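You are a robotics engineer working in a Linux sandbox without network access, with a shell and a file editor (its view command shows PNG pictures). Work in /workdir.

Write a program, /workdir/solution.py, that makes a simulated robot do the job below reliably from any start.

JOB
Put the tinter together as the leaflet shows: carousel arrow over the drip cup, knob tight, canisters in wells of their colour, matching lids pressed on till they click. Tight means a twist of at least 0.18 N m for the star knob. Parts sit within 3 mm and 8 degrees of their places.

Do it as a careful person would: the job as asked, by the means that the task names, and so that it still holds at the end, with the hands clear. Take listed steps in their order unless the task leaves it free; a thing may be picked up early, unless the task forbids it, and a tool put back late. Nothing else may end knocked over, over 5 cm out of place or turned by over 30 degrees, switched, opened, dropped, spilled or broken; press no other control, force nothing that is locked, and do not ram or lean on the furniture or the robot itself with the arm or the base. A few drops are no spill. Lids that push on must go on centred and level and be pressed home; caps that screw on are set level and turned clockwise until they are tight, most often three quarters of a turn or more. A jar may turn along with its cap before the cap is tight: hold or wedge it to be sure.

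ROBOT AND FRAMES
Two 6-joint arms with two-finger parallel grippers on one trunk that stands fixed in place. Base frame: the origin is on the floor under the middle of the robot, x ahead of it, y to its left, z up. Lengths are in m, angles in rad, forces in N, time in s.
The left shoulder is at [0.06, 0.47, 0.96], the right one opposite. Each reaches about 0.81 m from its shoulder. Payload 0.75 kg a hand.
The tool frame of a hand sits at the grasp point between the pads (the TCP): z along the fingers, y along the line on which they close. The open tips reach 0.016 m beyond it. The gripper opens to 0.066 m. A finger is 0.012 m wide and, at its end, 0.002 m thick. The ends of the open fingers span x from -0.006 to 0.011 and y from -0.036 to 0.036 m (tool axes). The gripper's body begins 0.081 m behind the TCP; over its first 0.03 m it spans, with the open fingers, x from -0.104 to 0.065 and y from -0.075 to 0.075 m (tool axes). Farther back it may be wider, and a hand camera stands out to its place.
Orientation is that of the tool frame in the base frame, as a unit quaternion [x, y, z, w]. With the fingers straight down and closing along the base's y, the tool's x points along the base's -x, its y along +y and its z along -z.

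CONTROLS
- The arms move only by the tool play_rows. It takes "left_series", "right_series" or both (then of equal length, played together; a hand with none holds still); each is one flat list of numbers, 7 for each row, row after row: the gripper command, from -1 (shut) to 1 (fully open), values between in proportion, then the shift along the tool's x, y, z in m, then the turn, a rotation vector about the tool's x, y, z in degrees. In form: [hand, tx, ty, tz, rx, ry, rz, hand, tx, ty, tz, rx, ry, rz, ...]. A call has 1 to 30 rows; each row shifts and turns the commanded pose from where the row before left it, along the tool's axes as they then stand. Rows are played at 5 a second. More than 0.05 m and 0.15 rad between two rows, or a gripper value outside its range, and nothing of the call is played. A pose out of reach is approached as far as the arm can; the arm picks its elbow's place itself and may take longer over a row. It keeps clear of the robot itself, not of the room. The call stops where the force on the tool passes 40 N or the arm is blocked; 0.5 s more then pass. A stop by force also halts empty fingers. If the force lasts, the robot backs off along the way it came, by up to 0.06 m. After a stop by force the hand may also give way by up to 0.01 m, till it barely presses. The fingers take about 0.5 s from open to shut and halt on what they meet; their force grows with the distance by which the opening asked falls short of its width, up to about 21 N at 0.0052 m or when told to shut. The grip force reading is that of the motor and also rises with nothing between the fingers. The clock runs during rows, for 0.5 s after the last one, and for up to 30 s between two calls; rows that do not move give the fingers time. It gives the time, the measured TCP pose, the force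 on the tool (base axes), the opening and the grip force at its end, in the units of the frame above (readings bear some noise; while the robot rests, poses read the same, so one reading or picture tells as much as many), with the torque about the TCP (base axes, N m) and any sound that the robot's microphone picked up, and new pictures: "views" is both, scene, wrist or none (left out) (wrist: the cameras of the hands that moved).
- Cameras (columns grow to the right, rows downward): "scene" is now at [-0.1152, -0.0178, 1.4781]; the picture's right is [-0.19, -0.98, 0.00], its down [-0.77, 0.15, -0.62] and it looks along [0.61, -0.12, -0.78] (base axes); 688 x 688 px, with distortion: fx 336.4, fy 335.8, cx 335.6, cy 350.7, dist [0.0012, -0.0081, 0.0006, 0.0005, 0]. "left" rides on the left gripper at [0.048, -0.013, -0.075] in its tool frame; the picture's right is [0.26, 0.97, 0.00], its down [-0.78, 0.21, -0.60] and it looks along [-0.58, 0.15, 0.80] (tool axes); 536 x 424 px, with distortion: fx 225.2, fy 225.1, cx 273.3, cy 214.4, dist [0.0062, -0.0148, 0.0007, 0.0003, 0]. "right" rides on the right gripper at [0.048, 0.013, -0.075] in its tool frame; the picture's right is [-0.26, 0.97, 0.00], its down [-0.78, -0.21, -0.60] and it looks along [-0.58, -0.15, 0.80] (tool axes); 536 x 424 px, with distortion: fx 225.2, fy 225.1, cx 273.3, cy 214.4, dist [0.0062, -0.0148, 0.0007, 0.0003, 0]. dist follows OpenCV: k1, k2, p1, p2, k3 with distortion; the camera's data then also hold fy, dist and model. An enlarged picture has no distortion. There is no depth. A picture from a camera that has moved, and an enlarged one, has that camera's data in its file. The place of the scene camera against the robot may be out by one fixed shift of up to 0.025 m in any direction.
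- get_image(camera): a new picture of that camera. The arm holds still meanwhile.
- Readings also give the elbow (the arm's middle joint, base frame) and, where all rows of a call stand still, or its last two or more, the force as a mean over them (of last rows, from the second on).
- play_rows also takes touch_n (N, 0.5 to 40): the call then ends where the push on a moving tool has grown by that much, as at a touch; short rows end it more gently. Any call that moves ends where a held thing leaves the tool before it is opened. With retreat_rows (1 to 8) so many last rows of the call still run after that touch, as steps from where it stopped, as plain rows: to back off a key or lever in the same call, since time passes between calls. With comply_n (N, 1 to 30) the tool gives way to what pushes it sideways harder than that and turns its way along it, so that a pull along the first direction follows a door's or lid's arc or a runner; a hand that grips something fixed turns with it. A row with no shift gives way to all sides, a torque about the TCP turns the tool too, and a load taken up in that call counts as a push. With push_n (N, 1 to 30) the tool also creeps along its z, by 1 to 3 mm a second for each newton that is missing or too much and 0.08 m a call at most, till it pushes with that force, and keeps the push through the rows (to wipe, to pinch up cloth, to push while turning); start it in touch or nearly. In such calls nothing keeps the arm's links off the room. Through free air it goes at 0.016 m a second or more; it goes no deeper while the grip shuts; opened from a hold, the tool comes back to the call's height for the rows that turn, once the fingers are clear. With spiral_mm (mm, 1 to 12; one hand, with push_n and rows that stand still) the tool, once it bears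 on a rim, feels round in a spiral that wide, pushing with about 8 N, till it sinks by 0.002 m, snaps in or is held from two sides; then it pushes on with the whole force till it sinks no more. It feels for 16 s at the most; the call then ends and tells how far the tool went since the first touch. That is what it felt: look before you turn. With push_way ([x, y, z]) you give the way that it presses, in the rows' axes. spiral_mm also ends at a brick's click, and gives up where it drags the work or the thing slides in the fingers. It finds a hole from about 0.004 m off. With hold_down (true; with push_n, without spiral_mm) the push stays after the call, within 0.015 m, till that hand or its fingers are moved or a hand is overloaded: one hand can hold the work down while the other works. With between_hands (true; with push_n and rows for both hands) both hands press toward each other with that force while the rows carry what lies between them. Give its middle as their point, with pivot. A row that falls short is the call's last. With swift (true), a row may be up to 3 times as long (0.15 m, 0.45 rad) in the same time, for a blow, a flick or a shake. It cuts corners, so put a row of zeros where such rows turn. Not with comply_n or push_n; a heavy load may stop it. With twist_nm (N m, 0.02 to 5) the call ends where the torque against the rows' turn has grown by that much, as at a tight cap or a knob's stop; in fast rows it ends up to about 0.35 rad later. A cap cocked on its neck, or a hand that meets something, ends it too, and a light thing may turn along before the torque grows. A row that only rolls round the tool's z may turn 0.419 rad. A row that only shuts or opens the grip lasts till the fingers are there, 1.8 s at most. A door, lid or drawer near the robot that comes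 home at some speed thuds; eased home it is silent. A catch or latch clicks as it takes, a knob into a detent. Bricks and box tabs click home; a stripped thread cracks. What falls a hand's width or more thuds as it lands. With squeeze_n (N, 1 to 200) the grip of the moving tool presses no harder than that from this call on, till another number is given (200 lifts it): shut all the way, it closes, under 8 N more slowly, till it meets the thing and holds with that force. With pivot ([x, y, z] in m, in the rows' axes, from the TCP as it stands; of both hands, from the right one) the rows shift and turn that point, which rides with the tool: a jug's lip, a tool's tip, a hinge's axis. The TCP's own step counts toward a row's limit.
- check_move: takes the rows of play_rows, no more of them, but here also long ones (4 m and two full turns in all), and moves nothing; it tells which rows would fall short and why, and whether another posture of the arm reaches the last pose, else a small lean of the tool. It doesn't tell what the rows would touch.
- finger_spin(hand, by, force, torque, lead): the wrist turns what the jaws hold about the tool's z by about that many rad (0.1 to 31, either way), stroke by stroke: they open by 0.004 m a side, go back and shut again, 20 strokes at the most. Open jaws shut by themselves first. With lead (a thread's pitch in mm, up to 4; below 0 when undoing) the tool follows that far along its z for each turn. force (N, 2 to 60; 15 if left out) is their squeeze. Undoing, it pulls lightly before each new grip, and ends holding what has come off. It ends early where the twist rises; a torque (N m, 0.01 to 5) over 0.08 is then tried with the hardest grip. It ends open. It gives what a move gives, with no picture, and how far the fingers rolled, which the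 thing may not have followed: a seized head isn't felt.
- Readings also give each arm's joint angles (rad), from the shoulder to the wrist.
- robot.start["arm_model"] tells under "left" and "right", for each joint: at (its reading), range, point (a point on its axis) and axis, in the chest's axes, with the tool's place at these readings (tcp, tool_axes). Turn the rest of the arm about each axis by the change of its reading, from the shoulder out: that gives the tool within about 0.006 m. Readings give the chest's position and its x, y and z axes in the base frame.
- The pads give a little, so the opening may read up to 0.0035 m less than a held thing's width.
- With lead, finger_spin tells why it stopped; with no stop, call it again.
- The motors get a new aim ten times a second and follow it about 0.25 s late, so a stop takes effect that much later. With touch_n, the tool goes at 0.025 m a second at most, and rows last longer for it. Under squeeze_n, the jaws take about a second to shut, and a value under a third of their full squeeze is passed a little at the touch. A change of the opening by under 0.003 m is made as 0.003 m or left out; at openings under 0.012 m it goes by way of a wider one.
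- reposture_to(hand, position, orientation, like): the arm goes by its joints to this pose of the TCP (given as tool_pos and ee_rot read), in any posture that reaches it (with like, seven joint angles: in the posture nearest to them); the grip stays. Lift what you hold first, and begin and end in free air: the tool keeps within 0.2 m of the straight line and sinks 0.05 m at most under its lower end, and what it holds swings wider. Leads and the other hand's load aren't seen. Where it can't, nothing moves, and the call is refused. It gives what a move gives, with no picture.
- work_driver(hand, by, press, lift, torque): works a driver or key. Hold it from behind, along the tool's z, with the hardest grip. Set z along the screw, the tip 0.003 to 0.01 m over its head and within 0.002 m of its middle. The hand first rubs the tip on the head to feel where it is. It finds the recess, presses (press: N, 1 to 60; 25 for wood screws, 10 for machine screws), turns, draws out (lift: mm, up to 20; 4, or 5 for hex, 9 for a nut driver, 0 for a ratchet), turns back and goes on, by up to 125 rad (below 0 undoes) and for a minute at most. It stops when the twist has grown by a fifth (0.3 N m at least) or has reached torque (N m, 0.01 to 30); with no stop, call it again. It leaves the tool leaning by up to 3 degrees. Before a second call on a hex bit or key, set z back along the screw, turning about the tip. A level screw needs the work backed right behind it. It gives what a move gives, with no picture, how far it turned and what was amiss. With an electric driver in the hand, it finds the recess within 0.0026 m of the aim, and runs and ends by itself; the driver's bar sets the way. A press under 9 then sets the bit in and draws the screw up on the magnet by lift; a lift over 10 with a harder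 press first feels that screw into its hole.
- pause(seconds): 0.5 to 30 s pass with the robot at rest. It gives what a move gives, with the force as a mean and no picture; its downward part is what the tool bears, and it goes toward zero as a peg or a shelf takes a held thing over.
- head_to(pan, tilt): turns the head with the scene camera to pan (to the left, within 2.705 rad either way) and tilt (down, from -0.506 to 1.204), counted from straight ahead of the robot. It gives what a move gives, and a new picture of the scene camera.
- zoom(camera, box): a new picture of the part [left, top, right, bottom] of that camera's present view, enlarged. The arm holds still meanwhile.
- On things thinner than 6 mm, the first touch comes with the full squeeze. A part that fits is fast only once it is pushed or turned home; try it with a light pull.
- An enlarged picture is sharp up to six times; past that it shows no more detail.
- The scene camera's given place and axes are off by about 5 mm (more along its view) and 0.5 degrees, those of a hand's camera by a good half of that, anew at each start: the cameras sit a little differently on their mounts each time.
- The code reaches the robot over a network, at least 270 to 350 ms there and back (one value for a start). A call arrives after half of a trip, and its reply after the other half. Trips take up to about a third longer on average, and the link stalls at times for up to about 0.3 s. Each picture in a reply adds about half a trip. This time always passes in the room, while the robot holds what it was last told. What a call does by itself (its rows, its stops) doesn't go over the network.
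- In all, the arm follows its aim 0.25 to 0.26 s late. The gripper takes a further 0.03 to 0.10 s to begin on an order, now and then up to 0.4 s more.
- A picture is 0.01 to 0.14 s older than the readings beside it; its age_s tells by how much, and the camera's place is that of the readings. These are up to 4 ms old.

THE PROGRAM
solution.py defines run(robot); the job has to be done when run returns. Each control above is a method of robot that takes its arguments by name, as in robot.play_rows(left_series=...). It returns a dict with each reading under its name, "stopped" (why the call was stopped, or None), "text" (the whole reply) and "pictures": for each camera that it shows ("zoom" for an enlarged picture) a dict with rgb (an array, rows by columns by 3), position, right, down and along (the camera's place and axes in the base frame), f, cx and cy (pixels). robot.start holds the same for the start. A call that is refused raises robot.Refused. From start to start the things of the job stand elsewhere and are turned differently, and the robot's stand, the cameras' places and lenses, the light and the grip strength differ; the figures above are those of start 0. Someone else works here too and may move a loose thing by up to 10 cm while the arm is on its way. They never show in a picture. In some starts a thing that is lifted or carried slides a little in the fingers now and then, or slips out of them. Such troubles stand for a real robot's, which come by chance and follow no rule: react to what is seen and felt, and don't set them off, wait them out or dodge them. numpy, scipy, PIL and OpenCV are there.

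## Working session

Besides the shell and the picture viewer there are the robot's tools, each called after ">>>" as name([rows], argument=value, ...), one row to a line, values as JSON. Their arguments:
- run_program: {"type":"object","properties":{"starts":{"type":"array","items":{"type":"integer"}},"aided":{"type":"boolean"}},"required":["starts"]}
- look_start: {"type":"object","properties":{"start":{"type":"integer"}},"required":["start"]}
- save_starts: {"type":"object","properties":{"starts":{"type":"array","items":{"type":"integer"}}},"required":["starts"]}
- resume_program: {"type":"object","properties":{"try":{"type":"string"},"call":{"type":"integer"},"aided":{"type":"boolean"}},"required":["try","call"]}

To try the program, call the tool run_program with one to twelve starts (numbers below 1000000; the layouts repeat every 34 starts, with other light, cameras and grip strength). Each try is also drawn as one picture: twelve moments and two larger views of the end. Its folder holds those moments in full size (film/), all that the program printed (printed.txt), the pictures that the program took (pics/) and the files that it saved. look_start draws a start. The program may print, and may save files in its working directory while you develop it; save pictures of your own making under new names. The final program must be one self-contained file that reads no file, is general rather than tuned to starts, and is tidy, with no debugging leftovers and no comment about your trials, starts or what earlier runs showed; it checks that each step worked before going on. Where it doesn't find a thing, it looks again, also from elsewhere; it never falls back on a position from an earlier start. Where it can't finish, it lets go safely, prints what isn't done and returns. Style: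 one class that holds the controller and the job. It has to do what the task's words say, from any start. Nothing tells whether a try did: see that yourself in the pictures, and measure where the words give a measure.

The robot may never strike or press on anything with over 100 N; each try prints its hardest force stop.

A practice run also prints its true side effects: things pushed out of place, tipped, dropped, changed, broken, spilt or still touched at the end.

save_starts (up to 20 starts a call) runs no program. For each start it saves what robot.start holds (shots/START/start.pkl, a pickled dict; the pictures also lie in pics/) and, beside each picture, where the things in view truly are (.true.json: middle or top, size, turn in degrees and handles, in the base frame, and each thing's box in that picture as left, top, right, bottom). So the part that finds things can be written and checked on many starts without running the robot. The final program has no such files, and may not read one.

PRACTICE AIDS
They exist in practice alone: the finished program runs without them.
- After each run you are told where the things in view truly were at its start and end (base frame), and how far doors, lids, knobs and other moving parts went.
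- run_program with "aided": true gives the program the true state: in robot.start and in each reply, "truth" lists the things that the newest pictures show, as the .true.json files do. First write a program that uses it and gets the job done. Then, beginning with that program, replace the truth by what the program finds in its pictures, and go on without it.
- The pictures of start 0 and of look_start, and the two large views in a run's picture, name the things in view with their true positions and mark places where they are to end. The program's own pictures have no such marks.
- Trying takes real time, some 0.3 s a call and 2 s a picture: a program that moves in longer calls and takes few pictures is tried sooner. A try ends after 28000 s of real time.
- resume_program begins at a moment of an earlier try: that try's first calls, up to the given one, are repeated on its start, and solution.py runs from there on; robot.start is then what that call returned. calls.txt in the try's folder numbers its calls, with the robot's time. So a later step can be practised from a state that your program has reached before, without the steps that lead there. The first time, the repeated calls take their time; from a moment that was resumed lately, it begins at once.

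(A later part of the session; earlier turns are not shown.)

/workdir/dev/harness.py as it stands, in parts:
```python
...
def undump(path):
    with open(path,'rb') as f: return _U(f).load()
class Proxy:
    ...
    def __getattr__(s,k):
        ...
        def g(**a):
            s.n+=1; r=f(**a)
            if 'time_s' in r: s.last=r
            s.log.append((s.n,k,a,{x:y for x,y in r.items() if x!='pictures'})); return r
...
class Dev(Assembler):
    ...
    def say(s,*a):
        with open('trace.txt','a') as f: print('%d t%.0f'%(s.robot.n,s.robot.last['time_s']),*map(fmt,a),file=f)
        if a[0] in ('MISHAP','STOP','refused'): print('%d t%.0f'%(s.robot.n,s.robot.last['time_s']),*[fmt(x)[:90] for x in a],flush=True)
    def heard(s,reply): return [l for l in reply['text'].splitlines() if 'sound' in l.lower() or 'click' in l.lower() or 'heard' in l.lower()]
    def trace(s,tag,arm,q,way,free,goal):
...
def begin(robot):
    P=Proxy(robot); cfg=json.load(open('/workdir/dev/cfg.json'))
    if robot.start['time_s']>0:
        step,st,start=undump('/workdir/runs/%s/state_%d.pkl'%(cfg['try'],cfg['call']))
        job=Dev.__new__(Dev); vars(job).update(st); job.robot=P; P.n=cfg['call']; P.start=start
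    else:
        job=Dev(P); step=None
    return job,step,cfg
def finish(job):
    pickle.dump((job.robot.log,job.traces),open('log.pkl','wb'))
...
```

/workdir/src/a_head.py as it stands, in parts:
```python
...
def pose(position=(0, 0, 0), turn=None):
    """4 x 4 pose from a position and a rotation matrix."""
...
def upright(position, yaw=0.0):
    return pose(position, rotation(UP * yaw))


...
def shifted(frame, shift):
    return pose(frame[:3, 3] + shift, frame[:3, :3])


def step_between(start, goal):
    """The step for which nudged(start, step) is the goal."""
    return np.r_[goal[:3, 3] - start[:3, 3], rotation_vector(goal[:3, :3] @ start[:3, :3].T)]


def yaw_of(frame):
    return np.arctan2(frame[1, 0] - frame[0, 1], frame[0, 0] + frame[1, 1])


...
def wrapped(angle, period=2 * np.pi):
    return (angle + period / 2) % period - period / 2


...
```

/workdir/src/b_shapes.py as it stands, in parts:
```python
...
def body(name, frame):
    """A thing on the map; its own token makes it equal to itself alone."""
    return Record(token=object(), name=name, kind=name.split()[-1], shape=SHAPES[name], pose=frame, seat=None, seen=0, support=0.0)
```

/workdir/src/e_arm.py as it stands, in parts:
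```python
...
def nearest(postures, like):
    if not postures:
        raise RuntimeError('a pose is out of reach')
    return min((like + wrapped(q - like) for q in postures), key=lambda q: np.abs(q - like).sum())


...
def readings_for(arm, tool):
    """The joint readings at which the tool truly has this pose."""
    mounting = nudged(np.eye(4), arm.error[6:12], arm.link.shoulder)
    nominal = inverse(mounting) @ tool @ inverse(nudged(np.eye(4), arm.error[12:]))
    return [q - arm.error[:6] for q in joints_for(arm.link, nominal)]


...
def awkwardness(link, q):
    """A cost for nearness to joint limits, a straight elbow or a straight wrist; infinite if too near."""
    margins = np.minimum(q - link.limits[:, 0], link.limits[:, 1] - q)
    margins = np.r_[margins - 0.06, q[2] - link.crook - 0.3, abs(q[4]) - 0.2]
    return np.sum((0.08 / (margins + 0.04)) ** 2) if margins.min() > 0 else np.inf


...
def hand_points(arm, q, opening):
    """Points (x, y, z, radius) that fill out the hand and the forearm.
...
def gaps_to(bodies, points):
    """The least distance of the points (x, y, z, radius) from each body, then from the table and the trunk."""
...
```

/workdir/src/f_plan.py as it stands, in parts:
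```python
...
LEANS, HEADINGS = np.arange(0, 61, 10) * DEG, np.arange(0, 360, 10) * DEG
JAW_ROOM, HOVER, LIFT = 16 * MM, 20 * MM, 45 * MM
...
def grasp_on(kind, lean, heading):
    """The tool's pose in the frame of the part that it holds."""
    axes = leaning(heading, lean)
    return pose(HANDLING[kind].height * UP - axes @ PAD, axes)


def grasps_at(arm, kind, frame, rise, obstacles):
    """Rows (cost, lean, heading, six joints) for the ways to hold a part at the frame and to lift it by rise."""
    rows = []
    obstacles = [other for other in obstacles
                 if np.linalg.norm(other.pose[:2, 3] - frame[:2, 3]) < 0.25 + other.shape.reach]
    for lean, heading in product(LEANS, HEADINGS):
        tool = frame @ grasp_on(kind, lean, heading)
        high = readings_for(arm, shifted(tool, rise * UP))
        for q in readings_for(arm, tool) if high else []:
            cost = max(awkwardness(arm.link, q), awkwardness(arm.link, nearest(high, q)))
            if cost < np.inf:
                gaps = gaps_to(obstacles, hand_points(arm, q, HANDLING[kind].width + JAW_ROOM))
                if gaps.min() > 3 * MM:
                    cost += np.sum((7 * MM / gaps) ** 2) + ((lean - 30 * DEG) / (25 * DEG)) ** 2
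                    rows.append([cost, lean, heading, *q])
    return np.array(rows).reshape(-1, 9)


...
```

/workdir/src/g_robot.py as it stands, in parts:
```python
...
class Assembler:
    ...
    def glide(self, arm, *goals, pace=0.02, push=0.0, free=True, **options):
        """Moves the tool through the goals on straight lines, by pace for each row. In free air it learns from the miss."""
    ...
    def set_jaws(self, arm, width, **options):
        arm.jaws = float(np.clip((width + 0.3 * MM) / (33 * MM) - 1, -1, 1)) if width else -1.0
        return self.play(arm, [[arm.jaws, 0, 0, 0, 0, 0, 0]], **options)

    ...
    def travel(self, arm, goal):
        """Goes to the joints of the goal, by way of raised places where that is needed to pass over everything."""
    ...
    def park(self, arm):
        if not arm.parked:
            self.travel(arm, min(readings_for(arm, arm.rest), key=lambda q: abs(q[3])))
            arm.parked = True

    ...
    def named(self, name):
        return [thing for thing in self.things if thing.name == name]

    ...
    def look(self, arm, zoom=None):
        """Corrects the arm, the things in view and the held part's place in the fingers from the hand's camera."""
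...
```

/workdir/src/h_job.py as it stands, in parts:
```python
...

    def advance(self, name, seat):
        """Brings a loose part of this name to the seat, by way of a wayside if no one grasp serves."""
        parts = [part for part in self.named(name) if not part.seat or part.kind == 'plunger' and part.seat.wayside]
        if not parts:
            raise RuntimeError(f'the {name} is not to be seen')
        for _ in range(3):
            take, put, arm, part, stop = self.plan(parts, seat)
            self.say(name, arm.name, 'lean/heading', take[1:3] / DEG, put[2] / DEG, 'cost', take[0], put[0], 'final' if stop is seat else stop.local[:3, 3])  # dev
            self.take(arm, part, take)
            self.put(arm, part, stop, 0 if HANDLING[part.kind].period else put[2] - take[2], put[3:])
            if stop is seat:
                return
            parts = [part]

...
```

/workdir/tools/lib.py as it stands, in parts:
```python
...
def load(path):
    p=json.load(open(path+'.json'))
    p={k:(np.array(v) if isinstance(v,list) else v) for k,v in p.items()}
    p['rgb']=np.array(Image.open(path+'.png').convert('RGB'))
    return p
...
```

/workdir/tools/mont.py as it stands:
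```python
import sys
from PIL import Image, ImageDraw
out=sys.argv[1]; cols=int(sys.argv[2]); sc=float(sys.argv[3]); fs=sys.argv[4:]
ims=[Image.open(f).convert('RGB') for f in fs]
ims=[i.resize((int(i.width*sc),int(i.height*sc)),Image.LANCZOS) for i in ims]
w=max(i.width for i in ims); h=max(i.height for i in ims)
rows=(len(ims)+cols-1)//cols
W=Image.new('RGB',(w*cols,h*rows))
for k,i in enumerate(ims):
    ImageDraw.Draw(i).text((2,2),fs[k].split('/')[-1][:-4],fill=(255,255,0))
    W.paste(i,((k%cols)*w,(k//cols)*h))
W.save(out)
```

```bash
cd /workdir && grep "PECK\|lean\|MISH\|left \[" runs/013_start102/trace.txt | cut -c1-150
```

```text
6 t6 mount left [1.7 0.3 -2.4 -1.0 -0.6 -2.1] 0.54
9 t6 cup left lean/heading [40.0 280.0] 320.00 cost 1.27 2.21 final
30 t46   PECK cup 6.70 0 [0.4 -2.0 5.0 -4.3 -2.4 -4.0]
34 t51   PECK cup 6.70 1 [2.0 -2.2 5.8 -9.4 -6.7 3.2]
38 t55   PECK cup 6.70 2 [0.9 -1.8 5.0 -4.3 1.0 -0.1]
42 t60   PECK cup 6.70 3 [0.3 -1.6 4.7 -3.4 0.8 -5.1]
46 t64   PECK cup 6.70 4 [0.7 -0.1 2.4 -1.9 -3.3 1.1]
52 t71   left [0.6 -1.3 1.6 -9.7 -4.8 -1.1] 103 1.00
52 t71 carousel left lean/heading [30.0 270.0] 270.00 cost 1.04 1.01 [0.4 0.1 0.7]
69 t97   PECK carousel 0.00 0 [2.1 -2.3 -0.2 -0.2 0.5 4.0]
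75 t104   left [0.7 -1.1 -0.3 0.9 0.8 -3.2] 399 0.73
75 t104 carousel right lean/heading [30.0 90.0] 90.00 cost 1.06 1.25 final
94 t132   PECK carousel 55.00 0 [-2.6 0.5 49.1 2.2 -0.7 11.2]
98 t136   PECK carousel 38.00 0 [-0.3 0.6 31.8 -1.3 1.1 1.1]
102 t142   PECK carousel 6.60 0 [0.3 0.4 0.1 -4.0 -3.0 9.3]
108 t149   left [0.2 0.1 0.5 -4.3 -2.2 6.1] 395 0.84
108 t149 spacer left lean/heading [30.0 230.0] 210.00 cost 1.52 1.59 [0.3 0.1 0.7]
126 t175   PECK spacer 0.00 0 [-0.1 -1.2 -1.3 -5.3 2.5 -1.1]
132 t182   left [0.2 -0.7 -1.5 0.3 -3.0 -0.2] 34 0.76
132 t182 spacer right lean/heading [30.0 140.0] 80.00 cost 2.17 1.94 final
152 t209   PECK spacer 21.00 0 [0.0 -0.7 13.8 -2.1 -1.6 -0.2]
156 t214   PECK spacer 4.00 0 [0.1 0.2 0.4 3.9 -3.6 -0.1]
162 t221   left [-0.2 0.0 1.1 1.3 -0.2 5.0] 45 0.76
162 t221 knob left lean/heading [30.0 0.0] 0.00 cost 1.17 1.41 [0.4 0.0 0.7]
180 t248   PECK knob 0.00 0 [2.4 -2.9 -0.2 -5.3 -5.3 -5.2]
186 t255   left [1.4 -1.8 -0.2 -4.2 -1.2 -5.1] 24 1.00
186 t255 knob right lean/heading [30.0 0.0] 0.00 cost 1.47 1.55 final
206 t284   PECK knob 12.00 0 [1.0 -0.1 12.3 1.3 -8.2 0.4]
212 t291   left [-0.1 0.1 8.1 -0.1 -15.3 4.9] 24 0.21
212 t291 green canister right lean/heading [20.0 60.0] 60.00 cost 1.31 1.21 [0.4 0.0 0.7]
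231 t321   PECK green canister 0.00 0 [0.9 1.6 -0.3 5.5 -2.7 -4.1]
237 t328   left [1.2 0.3 -0.1 0.0 -3.3 -2.6] 113 0.86
237 t328 green canister right lean/heading [30.0 10.0] 10.00 cost 1.06 1.36 final
254 t349   PECK green canister 10.60 0 [-0.2 0.9 4.9 2.3 -0.3 0.5]
260 t357   left [0.3 1.2 0.6 4.8 -0.6 -5.5] 111 0.85
260 t357 red canister right lean/heading [30.0 210.0] 210.00 cost 1.02 1.17 final
279 t384   PECK red canister 10.60 0 [-0.4 -0.7 1.9 -4.8 3.4 -2.5]
285 t391   left [-0.3 -0.9 0.4 -4.2 2.6 -0.4] 108 0.90
285 t391 blue canister right lean/heading [30.0 130.0] 130.00 cost 0.95 1.49 final
304 t417   PECK blue canister 10.60 0 [0.2 -0.1 4.7 0.3 0.8 2.5]
310 t424   left [1.2 0.0 0.5 0.7 -0.4 -2.7] 110 0.89
310 t424 yellow canister right lean/heading [30.0 230.0] 230.00 cost 1.29 1.53 final
330 t452   PECK yellow canister 10.60 0 [0.7 -0.2 4.6 -1.1 -0.1 -2.0]
336 t459   left [-0.8 -0.8 0.6 -0.7 0.1 -1.7] 110 0.94
336 t459 stirrer right lean/heading [40.0 60.0] 20.00 cost 1.25 1.51 final
354 t483   PECK stirrer 70.00 0 [-0.2 1.0 58.2 -2.0 1.4 5.3]
360 t492   left [-1.0 -0.5 -1.3 -0.5 3.0 1.6] 8 0.00
360 t492 stirrer right lean/heading [30.0 40.0] 300.00 cost 1.15 1.22 final
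379 t516   PECK stirrer 70.00 0 [-0.3 1.7 63.3 10.3 0.5 -2.1]
385 t525   left [-0.2 1.6 -0.9 5.7 4.1 -2.3] 2 0.00
385 t525 stirrer right lean/heading [30.0 70.0] 110.00 cost 1.26 1.34 final
404 t549   PECK stirrer 70.00 0 [0.0 -1.2 67.1 -7.6 1.7 5.1]
408 t554   PECK stirrer 70.00 1 [0.2 0.6 65.2 2.6 -2.0 -0.5]
414 t564   left [-1.8 -2.7 -1.1 -7.2 10.5 6.5] 1 0.00
414 t564 MISHAP no hand can bring the stirrer to its place
420 t573 MISHAP no hand can bring the stirrer to its place
423 t573 stirrer right lean/heading [40.0 60.0] 220.00 cost 8.28 1.40 final
433 t598 MISHAP the right arm has no free way
```

```bash
cd /workdir && cat > dev/show.py <<'E'
import pickle,sys,numpy as np
log,tr=pickle.load(open('/workdir/runs/%s/log.pkl'%sys.argv[1],'rb'))
a,b=int(sys.argv[2]),int(sys.argv[3])
for n,k,args,r in log:
    if a<=n<=b:
        h=args.get('hand') or args.get('camera') or ('left' if 'left_series' in args else 'right')
        if k in('get_image','zoom') or h=='scene': continue
        print(n,k,h,'t%.1f'%r['time_s'],r[h+'_tool_pos'],'w',r[h+'_gripper_width'],'g',r[h+'_grasp_force'],'F',r[h+'_contact_force'],'T',r[h+'_wrist_torque'],'q',r[h+'_joint angles'] if '-q' in sys.argv else '',r['stopped'] or '',[ (x,y) for x,y in r.items() if 'sound' in x or 'hear' in x] or '')
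        if '-t' in sys.argv: print(r['text'])
E
python dev/show.py 013_start105 202 208; python dev/show.py 013_start105 220 240;  python dev/show.py 013_start105 207 207 -t | cut -c1-200; python dev/show.py 013_start105 126 136 -q; grep -A3 "^12[89] " runs/013_start105/trace.txt | cut -c1-150
```

```text
202 play_rows right t307.8 [0.3329, -0.0313, 0.8389] w 0.0619 g 0.0 F [1.0, 0.2, 1.3] T [-0.03, 0.08, 0.03] q   
204 play_rows right t310.4 [0.3338, -0.0317, 0.8172] w 0.0619 g 0.2 F [0.8, 1.6, 1.4] T [-0.06, 0.04, 0.01] q   
205 play_rows right t312.2 [0.3337, -0.0322, 0.8163] w 0.0451 g 27.8 F [2.7, 5.7, 7.5] T [-0.16, -0.05, -0.02] q   
207 play_rows right t314.6 [0.3332, -0.0322, 0.8631] w 0.0 g 21.4 F [0.7, 1.7, -2.2] T [0.03, -0.02, 0.0] q  stopped in row 5 (right hand): the held thing left the tool; the commanded pose is now the measured one 
208 play_rows right t315.9 [0.3331, -0.0316, 0.8618] w 0.0101 g 0.0 F [2.5, 4.7, -0.2] T [0.0, 0.04, 0.01] q   
220 play_rows right t336.1 [0.3328, -0.0373, 0.8168] w 0.0627 g 0.0 F [0.8, 0.3, 1.0] T [-0.04, 0.03, -0.01] q   
221 play_rows right t337.9 [0.3324, -0.0376, 0.8164] w 0.0448 g 26.8 F [3.8, 5.3, 6.8] T [0.05, 0.18, -0.02] q   
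223 play_rows right t340.3 [0.3318, -0.0386, 0.862] w 0.0 g 21.6 F [0.1, 0.1, -0.9] T [0.05, 0.0, -0.01] q  stopped in row 5 (right hand): the held thing left the tool; the commanded pose is now the measured one 
224 play_rows right t341.6 [0.3316, -0.0386, 0.8624] w 0.0101 g 0.1 F [-1.8, -1.0, 0.7] T [0.02, -0.01, 0.01] q   
225 play_rows right t343.5 [0.3321, -0.0373, 0.9171] w 0.0101 g 0.0 F [-2.3, -4.3, -2.1] T [0.02, -0.02, -0.04] q   
226 reposture_to right t346.6 [0.3123, -0.4818, 1.0673] w 0.0101 g 0.2 F [2.0, -0.1, 0.3] T [-0.02, 0.03, 0.1] q   
230 reposture_to right t353.4 [0.32, -0.0517, 0.8594] w 0.0101 g 0.1 F [-3.6, -6.2, -0.2] T [0.04, -0.02, -0.05] q   
231 play_rows right t354.9 [0.3217, -0.0506, 0.8581] w 0.0622 g 0.0 F [-0.3, -0.6, 1.5] T [-0.03, -0.03, -0.01] q   
233 play_rows right t357.2 [0.3232, -0.0514, 0.8359] w 0.0622 g 0.0 F [0.1, 0.5, 1.4] T [-0.06, -0.05, -0.04] q   
235 play_rows right t359.9 [0.3224, -0.0512, 0.8147] w 0.0622 g 0.0 F [0.4, 0.7, 0.7] T [-0.06, -0.01, -0.05] q   
236 play_rows right t361.6 [0.3224, -0.0513, 0.8146] w 0.0451 g 27.1 F [0.2, 1.6, 5.2] T [0.12, 0.18, -0.05] q   
238 play_rows right t364.4 [0.321, -0.053, 0.8582] w 0.0451 g 27.2 F [0.3, -0.1, -3.4] T [0.0, -0.01, 0.03] q   
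240 reposture_to right t366.6 [0.321, -0.0532, 0.8977] w 0.0451 g 27.3 F [-0.9, -1.0, -3.5] T [0.04, -0.03, 0.1] q   
207 play_rows right t314.6 [0.3332, -0.0322, 0.8631] w 0.0 g 21.4 F [0.7, 1.7, -2.2] T [0.03, -0.02, 0.0] q  stopped in row 5 (right hand): the held thing left the tool; the commanded pose is now the 
time_s: 314.6
left_tool_pos: [0.3218, 0.4721, 1.078]
left_ee_rot: [0.842, -0.374, 0.348, 0.172]
left_contact_force: [0.7, 0.4, 0.2]
left_wrist_torque: [-0.02, -0.02, 0.03]
left_gripper_width: 0.0442
left_grasp_force: 0.1
left_joint angles: [-0.581, -0.51, 0.0, 2.192, 0.805, 1.412, 1.609]
left_elbow: [-0.0191, 0.418, 1.2509]
right_tool_pos: [0.3332, -0.0322, 0.8631]
right_ee_rot: [-0.615, 0.766, -0.148, -0.116]
right_contact_force: [0.7, 1.7, -2.2]
right_wrist_torque: [0.03, -0.02, 0.0]
right_gripper_width: 0.0
right_grasp_force: 21.4
right_joint angles: [1.082, 0.972, 0.0, 0.703, -0.185, 1.799, -0.284]
right_elbow: [0.1921, -0.2219, 1.08]
right joints allow a turn about the tool's z of: [3.316, -2.618]
chest position: [-0.0002, 0.0001, 0.9599]
chest axes: [[1.0, 0.0, 0.0], [0.0, 1.0, 0.0], [0.0, 0.0, 1.0]]
head pan, tilt: [-0.023, 1.018]
stopped in row 5 (right hand): the held thing left the tool; the commanded pose is now the measured one
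126 play_rows right t198.5 [0.4245, -0.1286, 0.8198] w 0.0445 g 27.0 F [-1.9, -1.8, 2.5] T [-0.11, -0.1, -0.07] q [1.073, 0.693, 0.0, 1.663, 1.974, -1.031, 2.224]  
128 play_rows right t201.3 [0.4247, -0.1302, 0.865] w 0.0445 g 26.6 F [-0.5, 0.0, -3.1] T [-0.01, -0.06, 0.02] q [1.073, 0.593, 0.0, 1.665, 2.026, -1.079, 2.121]  
130 reposture_to right t204.1 [0.425, -0.1352, 0.996] w 0.0445 g 26.8 F [0.5, -0.2, -3.2] T [0.04, -0.05, 0.03] q [1.072, 0.38, 0.0, 1.541, 2.143, -1.269, 1.812]  
132 reposture_to right t206.9 [0.5472, 0.0482, 1.0609] w 0.0445 g 26.8 F [-3.9, -2.4, 0.6] T [-0.06, 0.02, -0.02] q [0.902, 0.654, 0.0, 1.168, 1.223, -0.335, 2.248]  
135 play_rows right t209.0 [0.5478, 0.0492, 1.0616] w 0.0546 g 0.1 F [-1.8, -3.0, 1.2] T [-0.04, -0.05, -0.1] q [0.901, 0.658, 0.0, 1.164, 1.208, -0.33, 2.255]  [('heard', 'thud')]
136 play_rows right t211.0 [0.5484, 0.047, 1.105] w 0.0546 g 0.0 F [0.2, -1.2, -2.3] T [0.05, -0.01, 0.05] q [0.901, 0.62, 0.0, 1.084, 1.564, -0.314, 1.88]  
129 t201     look [-0.7 0.1 -0.1 1.4 -0.7 0.9] held 125 0.69 [0.2 -0.1 -0.2 -0.9 -1.9 -8.4] [('base', 26, 0.27)]
129 t201   travel 0.13 0
131 t204 refused it found no way there; nothing moved
133 t207 refused it found no way there; nothing moved
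134 t207 refused it found no way there; nothing moved
```

```bash
cd /workdir && python - <<'E'
exec(open('/workdir/tools/lib.py').read())
M=pickle.load(open('dev/maps.pkl','rb'))
for run,B in M.items():
    base=[p for n,p in B if n=='base'][0][:2,3]
    d=sorted((np.linalg.norm(p[:2,3]-base),n) for n,p in B if n not in('base','leaflet','carousel'))
    print(run,base,[(n,int(x*1e3)) for x,n in d[:3]])
E
python tools/mont.py /tmp/m.jpg 3 0.5 runs/013_start105/look_20[146].jpg runs/013_start105/look_2{17,20,22}.jpg 2>&1 | tail -1; ls runs/013_start105 | grep look_2 | tr '\n' ' '
```

```text
runs/008_start102 [ 0.5437 -0.1262] [('stirrer', 117), ('blue lid', 160), ('red lid', 227)]
runs/008_start103 [ 0.5548 -0.1045] [('blue lid', 133), ('green canister', 165), ('stirrer', 183)]
runs/008_start104 [ 0.5446 -0.1244] [('blue lid', 131), ('stirrer', 138), ('yellow canister', 212)]
runs/009_start105 [ 0.5592 -0.002 ] [('blue lid', 162), ('green canister', 181), ('stirrer', 187)]
runs/009_start106 [ 0.538  -0.0168] [('yellow canister', 161), ('blue lid', 170), ('stirrer', 194)]
runs/009_start107 [ 0.5535 -0.1112] [('blue lid', 135), ('stirrer', 176), ('yellow canister', 228)]
runs/009_start109 [ 0.5359 -0.1242] [('blue lid', 168), ('stirrer', 176), ('red lid', 223)]
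runs/009_start110 [ 0.532  -0.1029] [('blue lid', 119), ('stirrer', 143), ('green canister', 159)]
runs/009_start111 [0.5303 0.0045] [('stirrer', 157), ('blue lid', 177), ('red lid', 195)]
runs/009_start112 [ 0.5523 -0.0104] [('blue lid', 140), ('stirrer', 140), ('red lid', 177)]
runs/009_start113 [ 0.5439 -0.0976] [('blue lid', 128), ('stirrer', 158), ('yellow canister', 206)]
FileNotFoundError: [Errno 2] No such file or directory: 'runs/013_start105/look_220.jpg'
look_201.jpg look_203.jpg look_206.jpg look_217.jpg look_219.jpg look_22.jpg look_222.jpg look_232.jpg look_234.jpg look_237.jpg look_239.jpg look_24.jpg look_243.jpg look_245.jpg look_247.jpg look_249.jpg look_253.jpg look_26.jpg look_28.jpg 
```

```bash
cd /workdir && cat > /tmp/t.py <<'E'
exec(open('/workdir/dev/harness.py').read())
step,st,start=undump('runs/013_start105/state_118.pkl')
arms=st['arms']; things=st['things']
for a in arms: a.error=a.error*0
for y in (0.0,-0.06,-0.11,-0.21):
  fr=upright([0.54,y,0.853])
  obst=[body('carousel',upright([.54,y,.81]))]
  for a in arms:
    for lean in (-60,-50,-40,-30,-20,-10,0,10,20,30,40,50):
        best=(0,0,0)
        rows=[]
        for h in range(0,720,5):
            for q in readings_for(a,fr@grasp_on('knob',lean*DEG,h*DEG)):
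                if awkwardness(a.link,q)<3 and gaps_to(obst,hand_points(a,q,.044)).min()>.005:
                    prev=[r for r in rows if r[0]==h-5 and np.abs(r[1]-q).max()<.45]
                    n=prev[0][2]+5 if prev else 0
                    rows.append((h,q,n))
                    if n>best[0]: best=(n,h%360,round(q[4],1))
        if best[0]>=40: print(y,a.name,lean,best,end='; ')
  print()
E
python /tmp/t.py
```

```text
0.0 left -60 (45, 125, np.float64(0.2)); 0.0 left -50 (105, 190, np.float64(1.2)); 0.0 left -40 (90, 180, np.float64(1.1)); 0.0 left -30 (60, 165, np.float64(1.1)); 0.0 left 40 (45, 5, np.float64(1.2)); 0.0 left 50 (50, 310, np.float64(0.2)); 0.0 right -60 (45, 280, np.float64(1.2)); 0.0 right -50 (105, 275, np.float64(1.1)); 0.0 right -40 (90, 270, np.float64(1.1)); 0.0 right -30 (60, 255, np.float64(1.1)); 0.0 right 40 (45, 40, np.float64(0.5)); 0.0 right 50 (50, 100, np.float64(1.2)); 
-0.06 left -50 (65, 165, np.float64(0.9)); -0.06 right -60 (60, 290, np.float64(1.4)); -0.06 right -50 (60, 290, np.float64(1.4)); -0.06 right -40 (130, 285, np.float64(1.4)); -0.06 right -30 (120, 280, np.float64(1.4)); -0.06 right -20 (90, 265, np.float64(1.4)); -0.06 right 20 (40, 90, np.float64(1.4)); -0.06 right 30 (55, 35, np.float64(0.7)); -0.06 right 40 (60, 105, np.float64(1.3)); -0.06 right 50 (60, 110, np.float64(1.4)); 
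-0.11 left -60 (45, 150, np.float64(0.5)); -0.11 right -60 (75, 215, np.float64(-0.2)); -0.11 right -50 (65, 205, np.float64(0.2)); -0.11 right -40 (155, 295, np.float64(1.5)); -0.11 right -30 (155, 295, np.float64(1.5)); -0.11 right -20 (145, 290, np.float64(1.5)); -0.11 right -10 (120, 275, np.float64(1.5)); -0.11 right 10 (60, 105, np.float64(1.6)); -0.11 right 20 (70, 30, np.float64(0.9)); -0.11 right 30 (70, 115, np.float64(1.5)); -0.11 right 40 (75, 115, np.float64(1.5)); -0.11 right 50 (65, 115, np.float64(1.5)); 
-0.21 right -60 (180, 300, np.float64(-1.7)); -0.21 right -50 (85, 195, np.float64(0.2)); -0.21 right -40 (205, 310, np.float64(1.8)); -0.21 right -30 (215, 315, np.float64(1.7)); -0.21 right -20 (245, 330, np.float64(1.8)); -0.21 right -10 (335, 15, np.float64(1.7)); -0.21 right 0 (335, 15, np.float64(1.4)); -0.21 right 10 (165, 20, np.float64(1.1)); -0.21 right 20 (110, 145, np.float64(1.7)); -0.21 right 30 (100, 135, np.float64(1.8)); -0.21 right 40 (100, 25, np.float64(0.2)); -0.21 right 50 (85, 125, np.float64(1.8)); 
```

```bash
cd /workdir && python - <<'E'
p='src/h_job.py'; s=open(p).read()
s=s.replace('''    def advance(self, name, seat):''','''    def plan_strokes(self, knob):
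        """The arm, lean, first heading and posture with which the knob is best turned by a sixth of a turn."""
        options = []
        for arm in self.arms:
            ways = grasps_at(arm, 'knob', knob.pose, LIFT, self.things, np.r_[-LEANS[2:], LEANS[2:]])
            for way in ways:
                stroke = [way]
                for _ in range(6):
                    onward = ways[(ways[:, 1] == way[1]) & (np.abs(wrapped(ways[:, 2] - stroke[-1][2] + 10 * DEG)) < DEG)]
                    stroke += [row for row in onward if np.abs(row[3:] - stroke[-1][3:]).max() < 0.6][:1]
                if len(stroke) == 7:
                    options.append((max(row[0] for row in stroke), arm, way))
        if not options:
            raise RuntimeError('no hand can turn the knob')
        return min(options, key=lambda option: option[0])[1:]

    def tighten(self, knob):
        """Turns the knob clockwise, stroke by stroke, till it resists."""
        arm, way = self.plan_strokes(knob)
        self.say('strokes', arm.name, way[1:3] / DEG, way[0], way[3:])  # dev
        stand = knob.pose

        def grasp(turn=0.0, height=0.0):
            return pose(knob.pose[:3, 3] + height * UP, stand[:3, :3]) @ grasp_on('knob', way[1], way[2] - turn)

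        self.park(self.arms[arm is self.arms[0]])
        self.travel(arm, nearest(readings_for(arm, grasp(0, LIFT)), way[3:]))
        self.set_jaws(arm, 42 * MM)
        self.look(arm)
        self.glide(arm, grasp(0, 0.02))
        self.look(arm)
        self.glide(arm, grasp(), pace=0.008)
        turns = np.linspace(0, 60 * DEG, 10)
        for stroke in range(self.cfg['strokes']):
            self.set_jaws(arm, 0, squeeze_n=self.cfg['squeeze'])
            width = arm.width
            reply = self.glide(arm, *map(grasp, turns[1:]), free=False, push=1, twist_nm=self.cfg['twist'])
            self.say('stroke', stroke, width * 1e3, arm.width * 1e3, step_between(grasp(turns[-1]), arm.tool) * 1e3, 'F', np.array(reply[arm.name + '_contact_force']), 'T', np.array(reply[arm.name + '_wrist_torque']) * 100, self.heard(reply))  # dev
            self.set_jaws(arm, 42 * MM)
            self.glide(arm, *map(grasp, turns[::-3]))
            self.look(arm)
            self.say('   knob', knob.pose[:3, 3] * 1e3, yaw_of(knob.pose) / DEG, int(knob.seen), knob.support, self.truth('knob'))  # dev

    def advance(self, name, seat):''')
open(p,'w').write(s)
p='src/f_plan.py'; s=open(p).read()
s=s.replace("def grasps_at(arm, kind, frame, rise, obstacles):","def grasps_at(arm, kind, frame, rise, obstacles, leans=LEANS):").replace("product(LEANS, HEADINGS)","product(leans, HEADINGS)").replace("((lean - 30 * DEG)","((abs(lean) - 30 * DEG)")
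open(p,'w').write(s)
p='dev/harness.py'; s=open(p).read()
s=s.replace("""    def heard(s,reply): return [l for l in reply['text'].splitlines() if 'sound' in l.lower() or 'click' in l.lower() or 'heard' in l.lower()]""",
"""    def heard(s,reply): return reply.get('heard') or ''
    def truth(s,n): return [(t['centre'],t['yaw']) for t in s.robot.last.get('truth',[]) if n in t['name']]""")
s=s.replace("    return job,step,cfg","    job.cfg=cfg\n    return job,step,cfg")
s=s.replace("s.n+=1; r=f(**a)\n","""s.n+=1
            try: r=f(**a)
            except s.Refused as e:
                with open('trace.txt','a') as o: print('   REFUSED',k,{x:np.round(y,3).tolist() if isinstance(y,list) else y for x,y in a.items()},file=o)
                raise
""")
open(p,'w').write(s)
E
cat > solution.py <<'E'
exec(open('/workdir/dev/harness.py').read())
def run(robot):
    job,step,cfg=begin(robot)
    try: job.tighten(job.named('knob')[0])
    except Exception: traceback.print_exc(file=__import__('sys').stdout)
    finish(job)
E
echo '{"try":"013_start105","call":118,"strokes":14,"squeeze":15,"twist":0.3}' > dev/cfg.json
```

```text
(no output)
```

>>> resume_program(try="013_start105", call=118, aided=true)

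```text
start 105: the program ran to its end; ended at 332 s after 77 calls; force stops 0; side effects: none; picture: runs/014_start105/film.png
truly, at the start (base frame, m): drip cup middle [0.382, 0.379, 0.756], turned -105.0 degrees; tinter carousel middle [0.564, 0.251, 0.757], turned -89.0 degrees; brass spacer middle [0.506, 0.408, 0.744], turned -94.0 degrees; red tint canister middle [0.362, -0.301, 0.777], turned 12.0 degrees; tint stirrer middle [0.643, -0.166, 0.794], turned -31.0 degrees; pump plunger middle [0.743, -0.211, 0.799], turned -96.0 degrees; yellow tint canister middle [0.338, -0.035, 0.777], turned 38.0 degrees; tint stirrer middle [0.607, -0.235, 0.794], turned -16.0 degrees; pump plunger middle [0.737, -0.261, 0.799], turned -96.0 degrees; blue tint canister middle [0.418, -0.418, 0.777], turned 6.0 degrees; tint stirrer middle [0.656, -0.324, 0.794], turned -13.0 degrees; pump plunger middle [0.732, -0.311, 0.799], turned -96.0 degrees; green tint canister middle [0.44, -0.16, 0.777], turned -34.0 degrees; tint stirrer middle [0.602, -0.397, 0.794], turned 31.0 degrees; pump plunger middle [0.726, -0.361, 0.799], turned -96.0 degrees; star knob middle [0.57, 0.436, 0.754], turned -72.0 degrees
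truly, at the end (base frame, m): drip cup middle [0.45, -0.011, 0.764], turned -172.0 degrees; tinter carousel middle [0.541, -0.01, 0.827], turned -90.0 degrees; brass spacer middle [0.54, -0.01, 0.848], turned -176.0 degrees; red tint canister middle [0.362, -0.301, 0.777], turned 12.0 degrees; tint stirrer middle [0.643, -0.166, 0.794], turned -31.0 degrees; pump plunger middle [0.743, -0.211, 0.799], turned -96.0 degrees; yellow tint canister middle [0.338, -0.035, 0.777], turned 38.0 degrees; tint stirrer middle [0.607, -0.235, 0.794], turned -16.0 degrees; pump plunger middle [0.737, -0.261, 0.799], turned -96.0 degrees; blue tint canister middle [0.418, -0.418, 0.777], turned 6.0 degrees; tint stirrer middle [0.656, -0.324, 0.794], turned -13.0 degrees; green tint canister middle [0.44, -0.16, 0.777], turned -34.0 degrees; tint stirrer middle [0.602, -0.397, 0.794], turned 31.0 degrees; star knob middle [0.54, -0.01, 0.872], turned 131.0 degrees; red canister lid middle [0.498, -0.248, 0.748], turned -95.0 degrees; yellow canister lid middle [0.526, -0.448, 0.748], turned -103.0 degrees
```

```bash
cd /workdir && cat runs/014_start105/trace.txt | cut -c1-200 | head -60; ls runs/014_start105/look* | tr '\n' ' '; python tools/mont.py /tmp/m.jpg 2 0.6 $(ls runs/014_start105/look* | sed -n '1p;2p;3p;16p')
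```

```text
118 t182 strokes right [-40.0 250.0] 1.79 [0.7 0.9 0.9 0.4 0.8 -0.8]
118 t182   travel 0 0
119 t186   travel 0 0
122 t190     look [11.7 -8.7 -0.3 -1.2 -2.8 -2.9] [('knob', 34, 0.38)]
124 t192     look [0.0 -0.2 -0.7 0.8 -0.1 -0.8] 
127 t199 stroke 0 30.80 30.80 [-0.0 -0.0 0.2 2.0 -1.0 -3.4] F [-4.0 -6.2 0.9] T [24.0 2.0 8.0] 
130 t204     look [0.4 0.2 0.1 0.8 0.4 -0.2] [('spacer', 35, 0.43)]
130 t204    knob [559.2 -2.6 859.4] 0.25 53 0.75 [([0.54, -0.01, 0.874], -161.0)]
132 t209 stroke 1 30.50 30.50 [0.1 -0.0 0.5 0.5 1.4 -2.7] F [-3.9 -6.5 0.6] T [26.0 4.0 8.0] 
135 t213     look [-0.1 -0.1 0.2 -0.2 -0.7 0.4] 
135 t213    knob [559.2 -2.7 859.4] 0.23 53 0.83 [([0.54, -0.01, 0.874], 139.0)]
137 t219 stroke 2 30.50 30.50 [0.5 0.1 1.0 0.3 -3.2 -2.2] F [-4.2 -5.6 1.6] T [25.0 4.0 8.0] 
140 t224     look [-0.1 -0.1 -0.0 -0.2 0.3 0.4] 
140 t224    knob [559.3 -2.6 859.4] 0.20 52 0.65 [([0.54, -0.01, 0.874], 77.0)]
142 t229 stroke 3 30.50 30.50 [-0.2 -0.2 0.1 -4.0 1.3 -2.8] F [-3.0 -5.8 0.2] T [24.0 4.0 8.0] 
145 t234     look [0.1 0.2 -0.1 0.2 -0.3 -0.1] [('spacer', 33, 0.36)]
145 t234    knob [559.3 -2.8 859.3] 0.17 53 0.68 [([0.54, -0.01, 0.874], 17.0)]
147 t239 stroke 4 30.50 30.50 [-0.6 0.0 -0.2 -1.9 -3.3 -2.8] F [-4.8 -5.1 0.6] T [26.0 5.0 6.0] 
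150 t244     look [-0.1 -0.1 0.3 0.4 -0.3 0.0] [('spacer', 33, 0.39)]
150 t244    knob [559.2 -2.8 859.2] 0.16 51 0.75 [([0.54, -0.01, 0.873], -44.0)]
152 t249 stroke 5 30.80 30.80 [0.1 -0.2 1.9 -0.0 -5.6 -0.2] F [-2.5 -5.3 1.2] T [24.0 1.0 7.0] 
155 t254     look [0.1 -0.0 0.0 -0.0 0.6 0.1] [('spacer', 33, 0.3)]
155 t254    knob [559.1 -2.9 859.1] 0.14 52 0.65 [([0.54, -0.01, 0.873], -104.0)]
157 t259 stroke 6 30.50 30.50 [-0.9 0.1 0.7 -3.2 -0.9 -3.1] F [-4.7 -7.0 0.9] T [15.0 4.0 7.0] 
160 t263     look [-0.1 0.2 -0.0 0.2 0.3 0.0] [('spacer', 31, 0.42)]
160 t263    knob [559.1 -3.0 859.0] 0.14 52 0.69 [([0.54, -0.01, 0.873], -165.0)]
162 t269 stroke 7 30.50 30.50 [-0.9 0.6 0.4 -4.8 -3.3 -3.8] F [-5.0 -6.8 1.0] T [22.0 7.0 7.0] 
165 t273     look [0.0 -0.1 -0.0 -0.3 -0.9 0.4] [('spacer', 31, 0.42)]
165 t273    knob [559.1 -3.1 858.9] 0.14 49 0.67 [([0.54, -0.01, 0.873], 135.0)]
167 t279 stroke 8 30.80 30.80 [0.2 0.4 2.0 2.3 -5.4 -1.1] F [-2.9 -5.6 1.4] T [25.0 4.0 10.0] 
170 t283     look [0.1 0.2 0.0 0.1 0.2 -0.0] [('spacer', 30, 0.33)]
170 t283    knob [559.0 -3.1 858.8] 0.13 47 0.66 [([0.54, -0.01, 0.873], 74.0)]
172 t288 stroke 9 30.50 30.50 [1.7 0.8 2.4 4.1 -8.0 1.5] F [-0.3 -2.7 -0.1] T [28.0 1.0 8.0] 
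175 t293     look [-0.0 -0.3 0.2 -0.3 0.0 0.1] 
175 t293    knob [559.0 -3.2 858.7] 0.12 48 0.62 [([0.54, -0.01, 0.872], 14.0)]
177 t298 stroke 10 30.50 30.50 [-0.0 0.5 0.8 2.3 -3.2 -1.1] F [-3.7 -4.6 0.6] T [23.0 8.0 7.0] 
180 t302     look [-0.2 0.1 -0.0 0.4 -0.3 -0.4] [('spacer', 30, 0.33)]
180 t302    knob [559.1 -3.2 858.7] 0.12 47 0.64 [([0.54, -0.01, 0.872], -47.0)]
182 t308 stroke 11 30.80 30.80 [-0.9 0.5 0.8 -2.3 0.7 -0.4] F [-3.2 -5.2 1.0] T [9.0 10.0 6.0] 
185 t312     look [-0.1 0.3 0.3 0.9 0.3 0.5] [('spacer', 29, 0.28)]
185 t312    knob [558.9 -3.3 858.6] 0.13 52 0.60 [([0.54, -0.01, 0.872], -108.0)]
187 t317 stroke 12 30.50 30.50 [1.0 1.0 2.4 8.0 -3.9 4.9] F [-2.4 -4.8 2.0] T [29.0 1.0 6.0] 
190 t322     look [0.2 -0.4 -0.1 -1.0 0.1 -0.1] [('spacer', 30, 0.33)]
190 t322    knob [558.8 -3.5 858.5] 0.15 51 0.71 [([0.54, -0.01, 0.872], -168.0)]
192 t327 stroke 13 30.80 30.80 [-0.4 0.6 0.8 -0.1 -3.2 0.4] F [-3.6 -5.7 0.9] T [23.0 7.0 4.0] 
195 t331     look [0.1 -0.1 0.0 0.1 0.3 0.1] [('spacer', 29, 0.34)]
195 t331    knob [558.8 -3.5 858.4] 0.16 50 0.66 [([0.54, -0.01, 0.872], 131.0)]
runs/014_start105/look_122.jpg runs/014_start105/look_124.jpg runs/014_start105/look_130.jpg runs/014_start105/look_135.jpg runs/014_start105/look_140.jpg runs/014_start105/look_145.jpg runs/014_start105/look_150.jpg runs/014_start105/look_155.jpg runs/014_start105/look_160.jpg runs/014_start105/look_165.jpg runs/014_start105/look_170.jpg runs/014_start105/look_175.jpg runs/014_start105/look_180.jpg runs/014_start105/look_185.jpg runs/014_start105/look_190.jpg runs/014_start105/look_195.jpg 
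```

View /tmp/m.jpg

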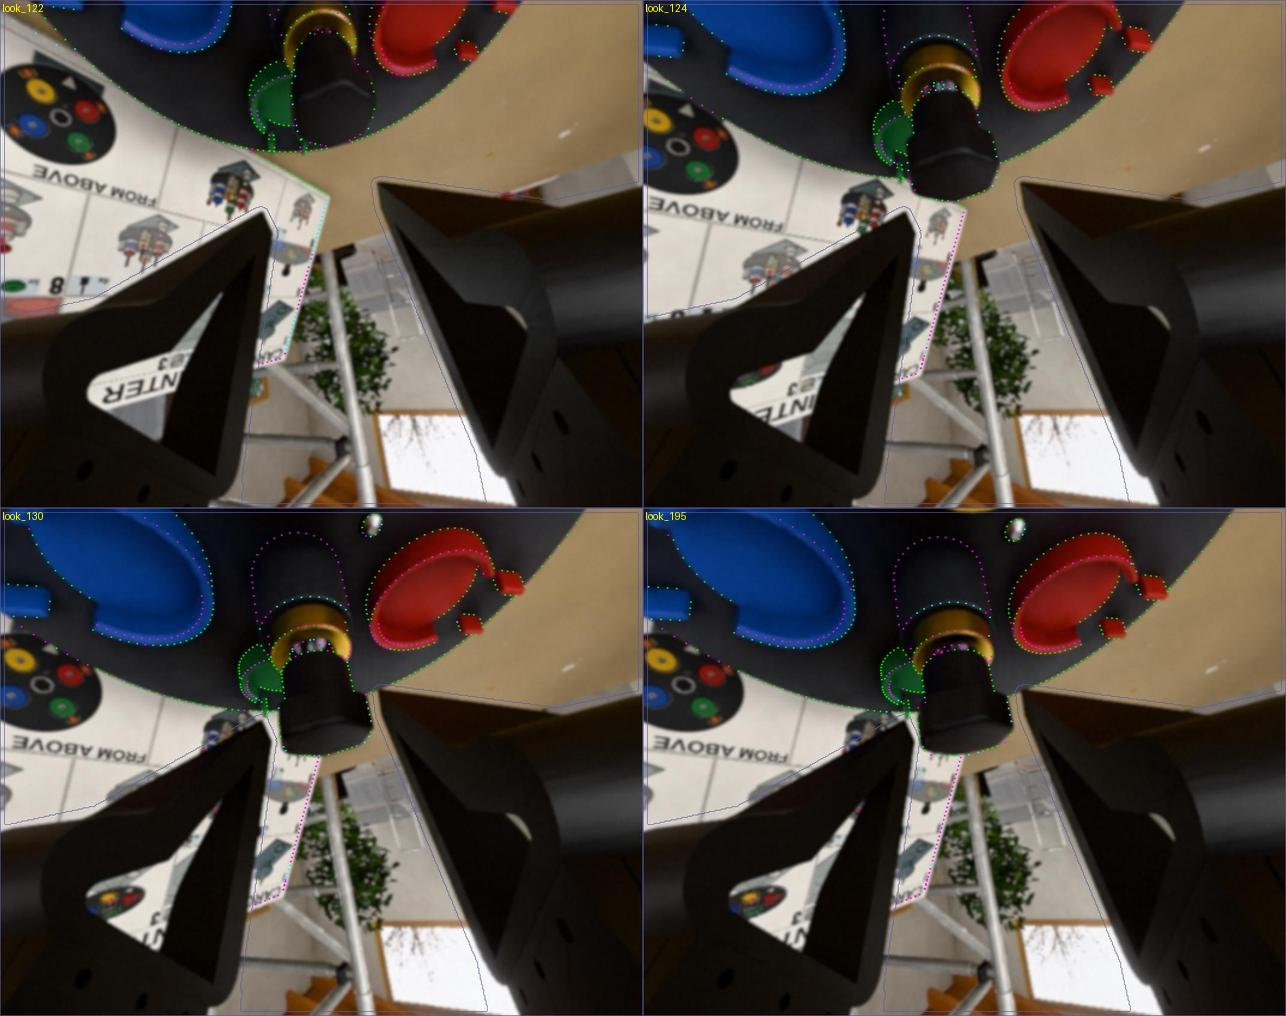

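```bash
cd /workdir && python - <<'E'
p='src/h_job.py'; s=open(p).read()
a=s.index("    def plan_strokes("); b=s.index("    def advance(")
s=s[:a]+'''    def plan_strokes(self, knob):
        """The arm, the first grasp and the angle of the best stroke for turning the knob."""
        options = []
        for arm in self.arms:
            ways = grasps_at(arm, 'knob', knob.pose, LIFT, self.things, np.r_[-LEANS[2:], LEANS[2:]])
            for way in ways:
                last, cost = way, way[0]
                for angle in HEADINGS[1:13]:
                    onward = ways[(ways[:, 1] == way[1]) & (np.abs(wrapped(ways[:, 2] - way[2] + angle)) < DEG)
                                  & (np.abs(ways[:, 3:] - last[3:]).max(1) < 0.45)]
                    if not len(onward):
                        break
                    last, cost = onward[0], max(cost, onward[0, 0])
                    options.append((cost + 6 / angle, arm, way, angle))
        if not options:
            raise RuntimeError('no hand can turn the knob')
        return min(options, key=lambda option: option[0])[1:]

    def tighten(self, knob):
        """Turns the knob clockwise, stroke by stroke, till it resists."""
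        arm, way, angle = self.plan_strokes(knob)
        self.say('strokes', arm.name, way[1:3] / DEG, angle / DEG, way[0], way[3:])  # dev
        axes = knob.pose[:3, :3]

        def grasp(turn=0.0, height=0.0):
            return pose(knob.pose[:3, 3] + height * UP, axes) @ grasp_on('knob', way[1], way[2] - turn)

        self.park(self.arms[arm is self.arms[0]])
        self.travel(arm, nearest(readings_for(arm, grasp(0, LIFT)), way[3:]))
        self.set_jaws(arm, 42 * MM)
        self.look(arm)
        self.glide(arm, grasp(0, 0.02))
        self.look(arm)
        self.glide(arm, grasp(), pace=0.008)
        turns = np.linspace(0, angle, int(angle / 0.12) + 2)
        stops = 0
        for stroke in range(self.cfg['strokes']):
            self.set_jaws(arm, 0, squeeze_n=self.cfg['squeeze'])
            width, start = arm.width, arm.tool
            reply = self.glide(arm, *map(grasp, turns[1:]), free=False, push=1, twist_nm=self.cfg['twist'])
            turned = np.linalg.norm(step_between(start, arm.tool)[3:])
            self.say('stroke', stroke, turned / DEG, width * 1e3, arm.width * 1e3, step_between(grasp(turned), arm.tool) * 1e3, 'F', np.array(reply[arm.name + '_contact_force']), 'T', np.array(reply[arm.name + '_wrist_torque']) * 100, self.heard(reply))  # dev
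            knob.pose = shifted(knob.pose, -turned / (2 * np.pi) * 1.25 * MM * UP)
            self.set_jaws(arm, 42 * MM)
            self.glide(arm, *map(grasp, np.linspace(turned, 0, int(turned / 0.12) + 2)[1:]))
            if stroke % 4 == 0 or reply['stopped']:
                self.look(arm)
                self.say('   knob', knob.pose[:3, 3] * 1e3, yaw_of(knob.pose) / DEG, int(knob.seen), knob.support, self.truth('knob'))  # dev
            stops += bool(reply['stopped'])
            if stops == 3:
                break

'''+s[b:]
open(p,'w').write(s)
E
echo '{"try":"013_start105","call":118,"strokes":30,"squeeze":15,"twist":0.3}' > dev/cfg.json
```

```text
(no output)
```

>>> resume_program(try="013_start105", call=118, aided=true)

```text
start 105: the program ran to its end; ended at 490 s after 135 calls; force stops 0; side effects: none; picture: runs/015_start105/film.png
truly, at the start (base frame, m): drip cup middle [0.382, 0.379, 0.756], turned -105.0 degrees; tinter carousel middle [0.564, 0.251, 0.757], turned -89.0 degrees; brass spacer middle [0.506, 0.408, 0.744], turned -94.0 degrees; red tint canister middle [0.362, -0.301, 0.777], turned 12.0 degrees; tint stirrer middle [0.643, -0.166, 0.794], turned -31.0 degrees; pump plunger middle [0.743, -0.211, 0.799], turned -96.0 degrees; yellow tint canister middle [0.338, -0.035, 0.777], turned 38.0 degrees; tint stirrer middle [0.607, -0.235, 0.794], turned -16.0 degrees; pump plunger middle [0.737, -0.261, 0.799], turned -96.0 degrees; blue tint canister middle [0.418, -0.418, 0.777], turned 6.0 degrees; tint stirrer middle [0.656, -0.324, 0.794], turned -13.0 degrees; pump plunger middle [0.732, -0.311, 0.799], turned -96.0 degrees; green tint canister middle [0.44, -0.16, 0.777], turned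 -34.0 degrees; tint stirrer middle [0.602, -0.397, 0.794], turned 31.0 degrees; pump plunger middle [0.726, -0.361, 0.799], turned -96.0 degrees; star knob middle [0.57, 0.436, 0.754], turned -72.0 degrees
truly, at the end (base frame, m): drip cup middle [0.45, -0.011, 0.764], turned -172.0 degrees; tinter carousel middle [0.541, -0.01, 0.827], turned -90.0 degrees; brass spacer middle [0.54, -0.01, 0.848], turned -176.0 degrees; red tint canister middle [0.362, -0.301, 0.777], turned 12.0 degrees; tint stirrer middle [0.643, -0.166, 0.794], turned -31.0 degrees; pump plunger middle [0.743, -0.211, 0.799], turned -96.0 degrees; yellow tint canister middle [0.338, -0.035, 0.777], turned 38.0 degrees; tint stirrer middle [0.607, -0.235, 0.794], turned -16.0 degrees; pump plunger middle [0.737, -0.261, 0.799], turned -96.0 degrees; blue tint canister middle [0.418, -0.418, 0.777], turned 6.0 degrees; tint stirrer middle [0.656, -0.324, 0.794], turned -13.0 degrees; pump plunger middle [0.732, -0.311, 0.799], turned -96.0 degrees; green tint canister middle [0.44, -0.16, 0.777], turned -34.0 degrees; tint stirrer middle [0.602, -0.397, 0.794], turned 31.0 degrees; star knob middle [0.54, -0.01, 0.867], turned -66.0 degrees; red canister lid middle [0.498, -0.248, 0.748], turned -95.0 degrees
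```

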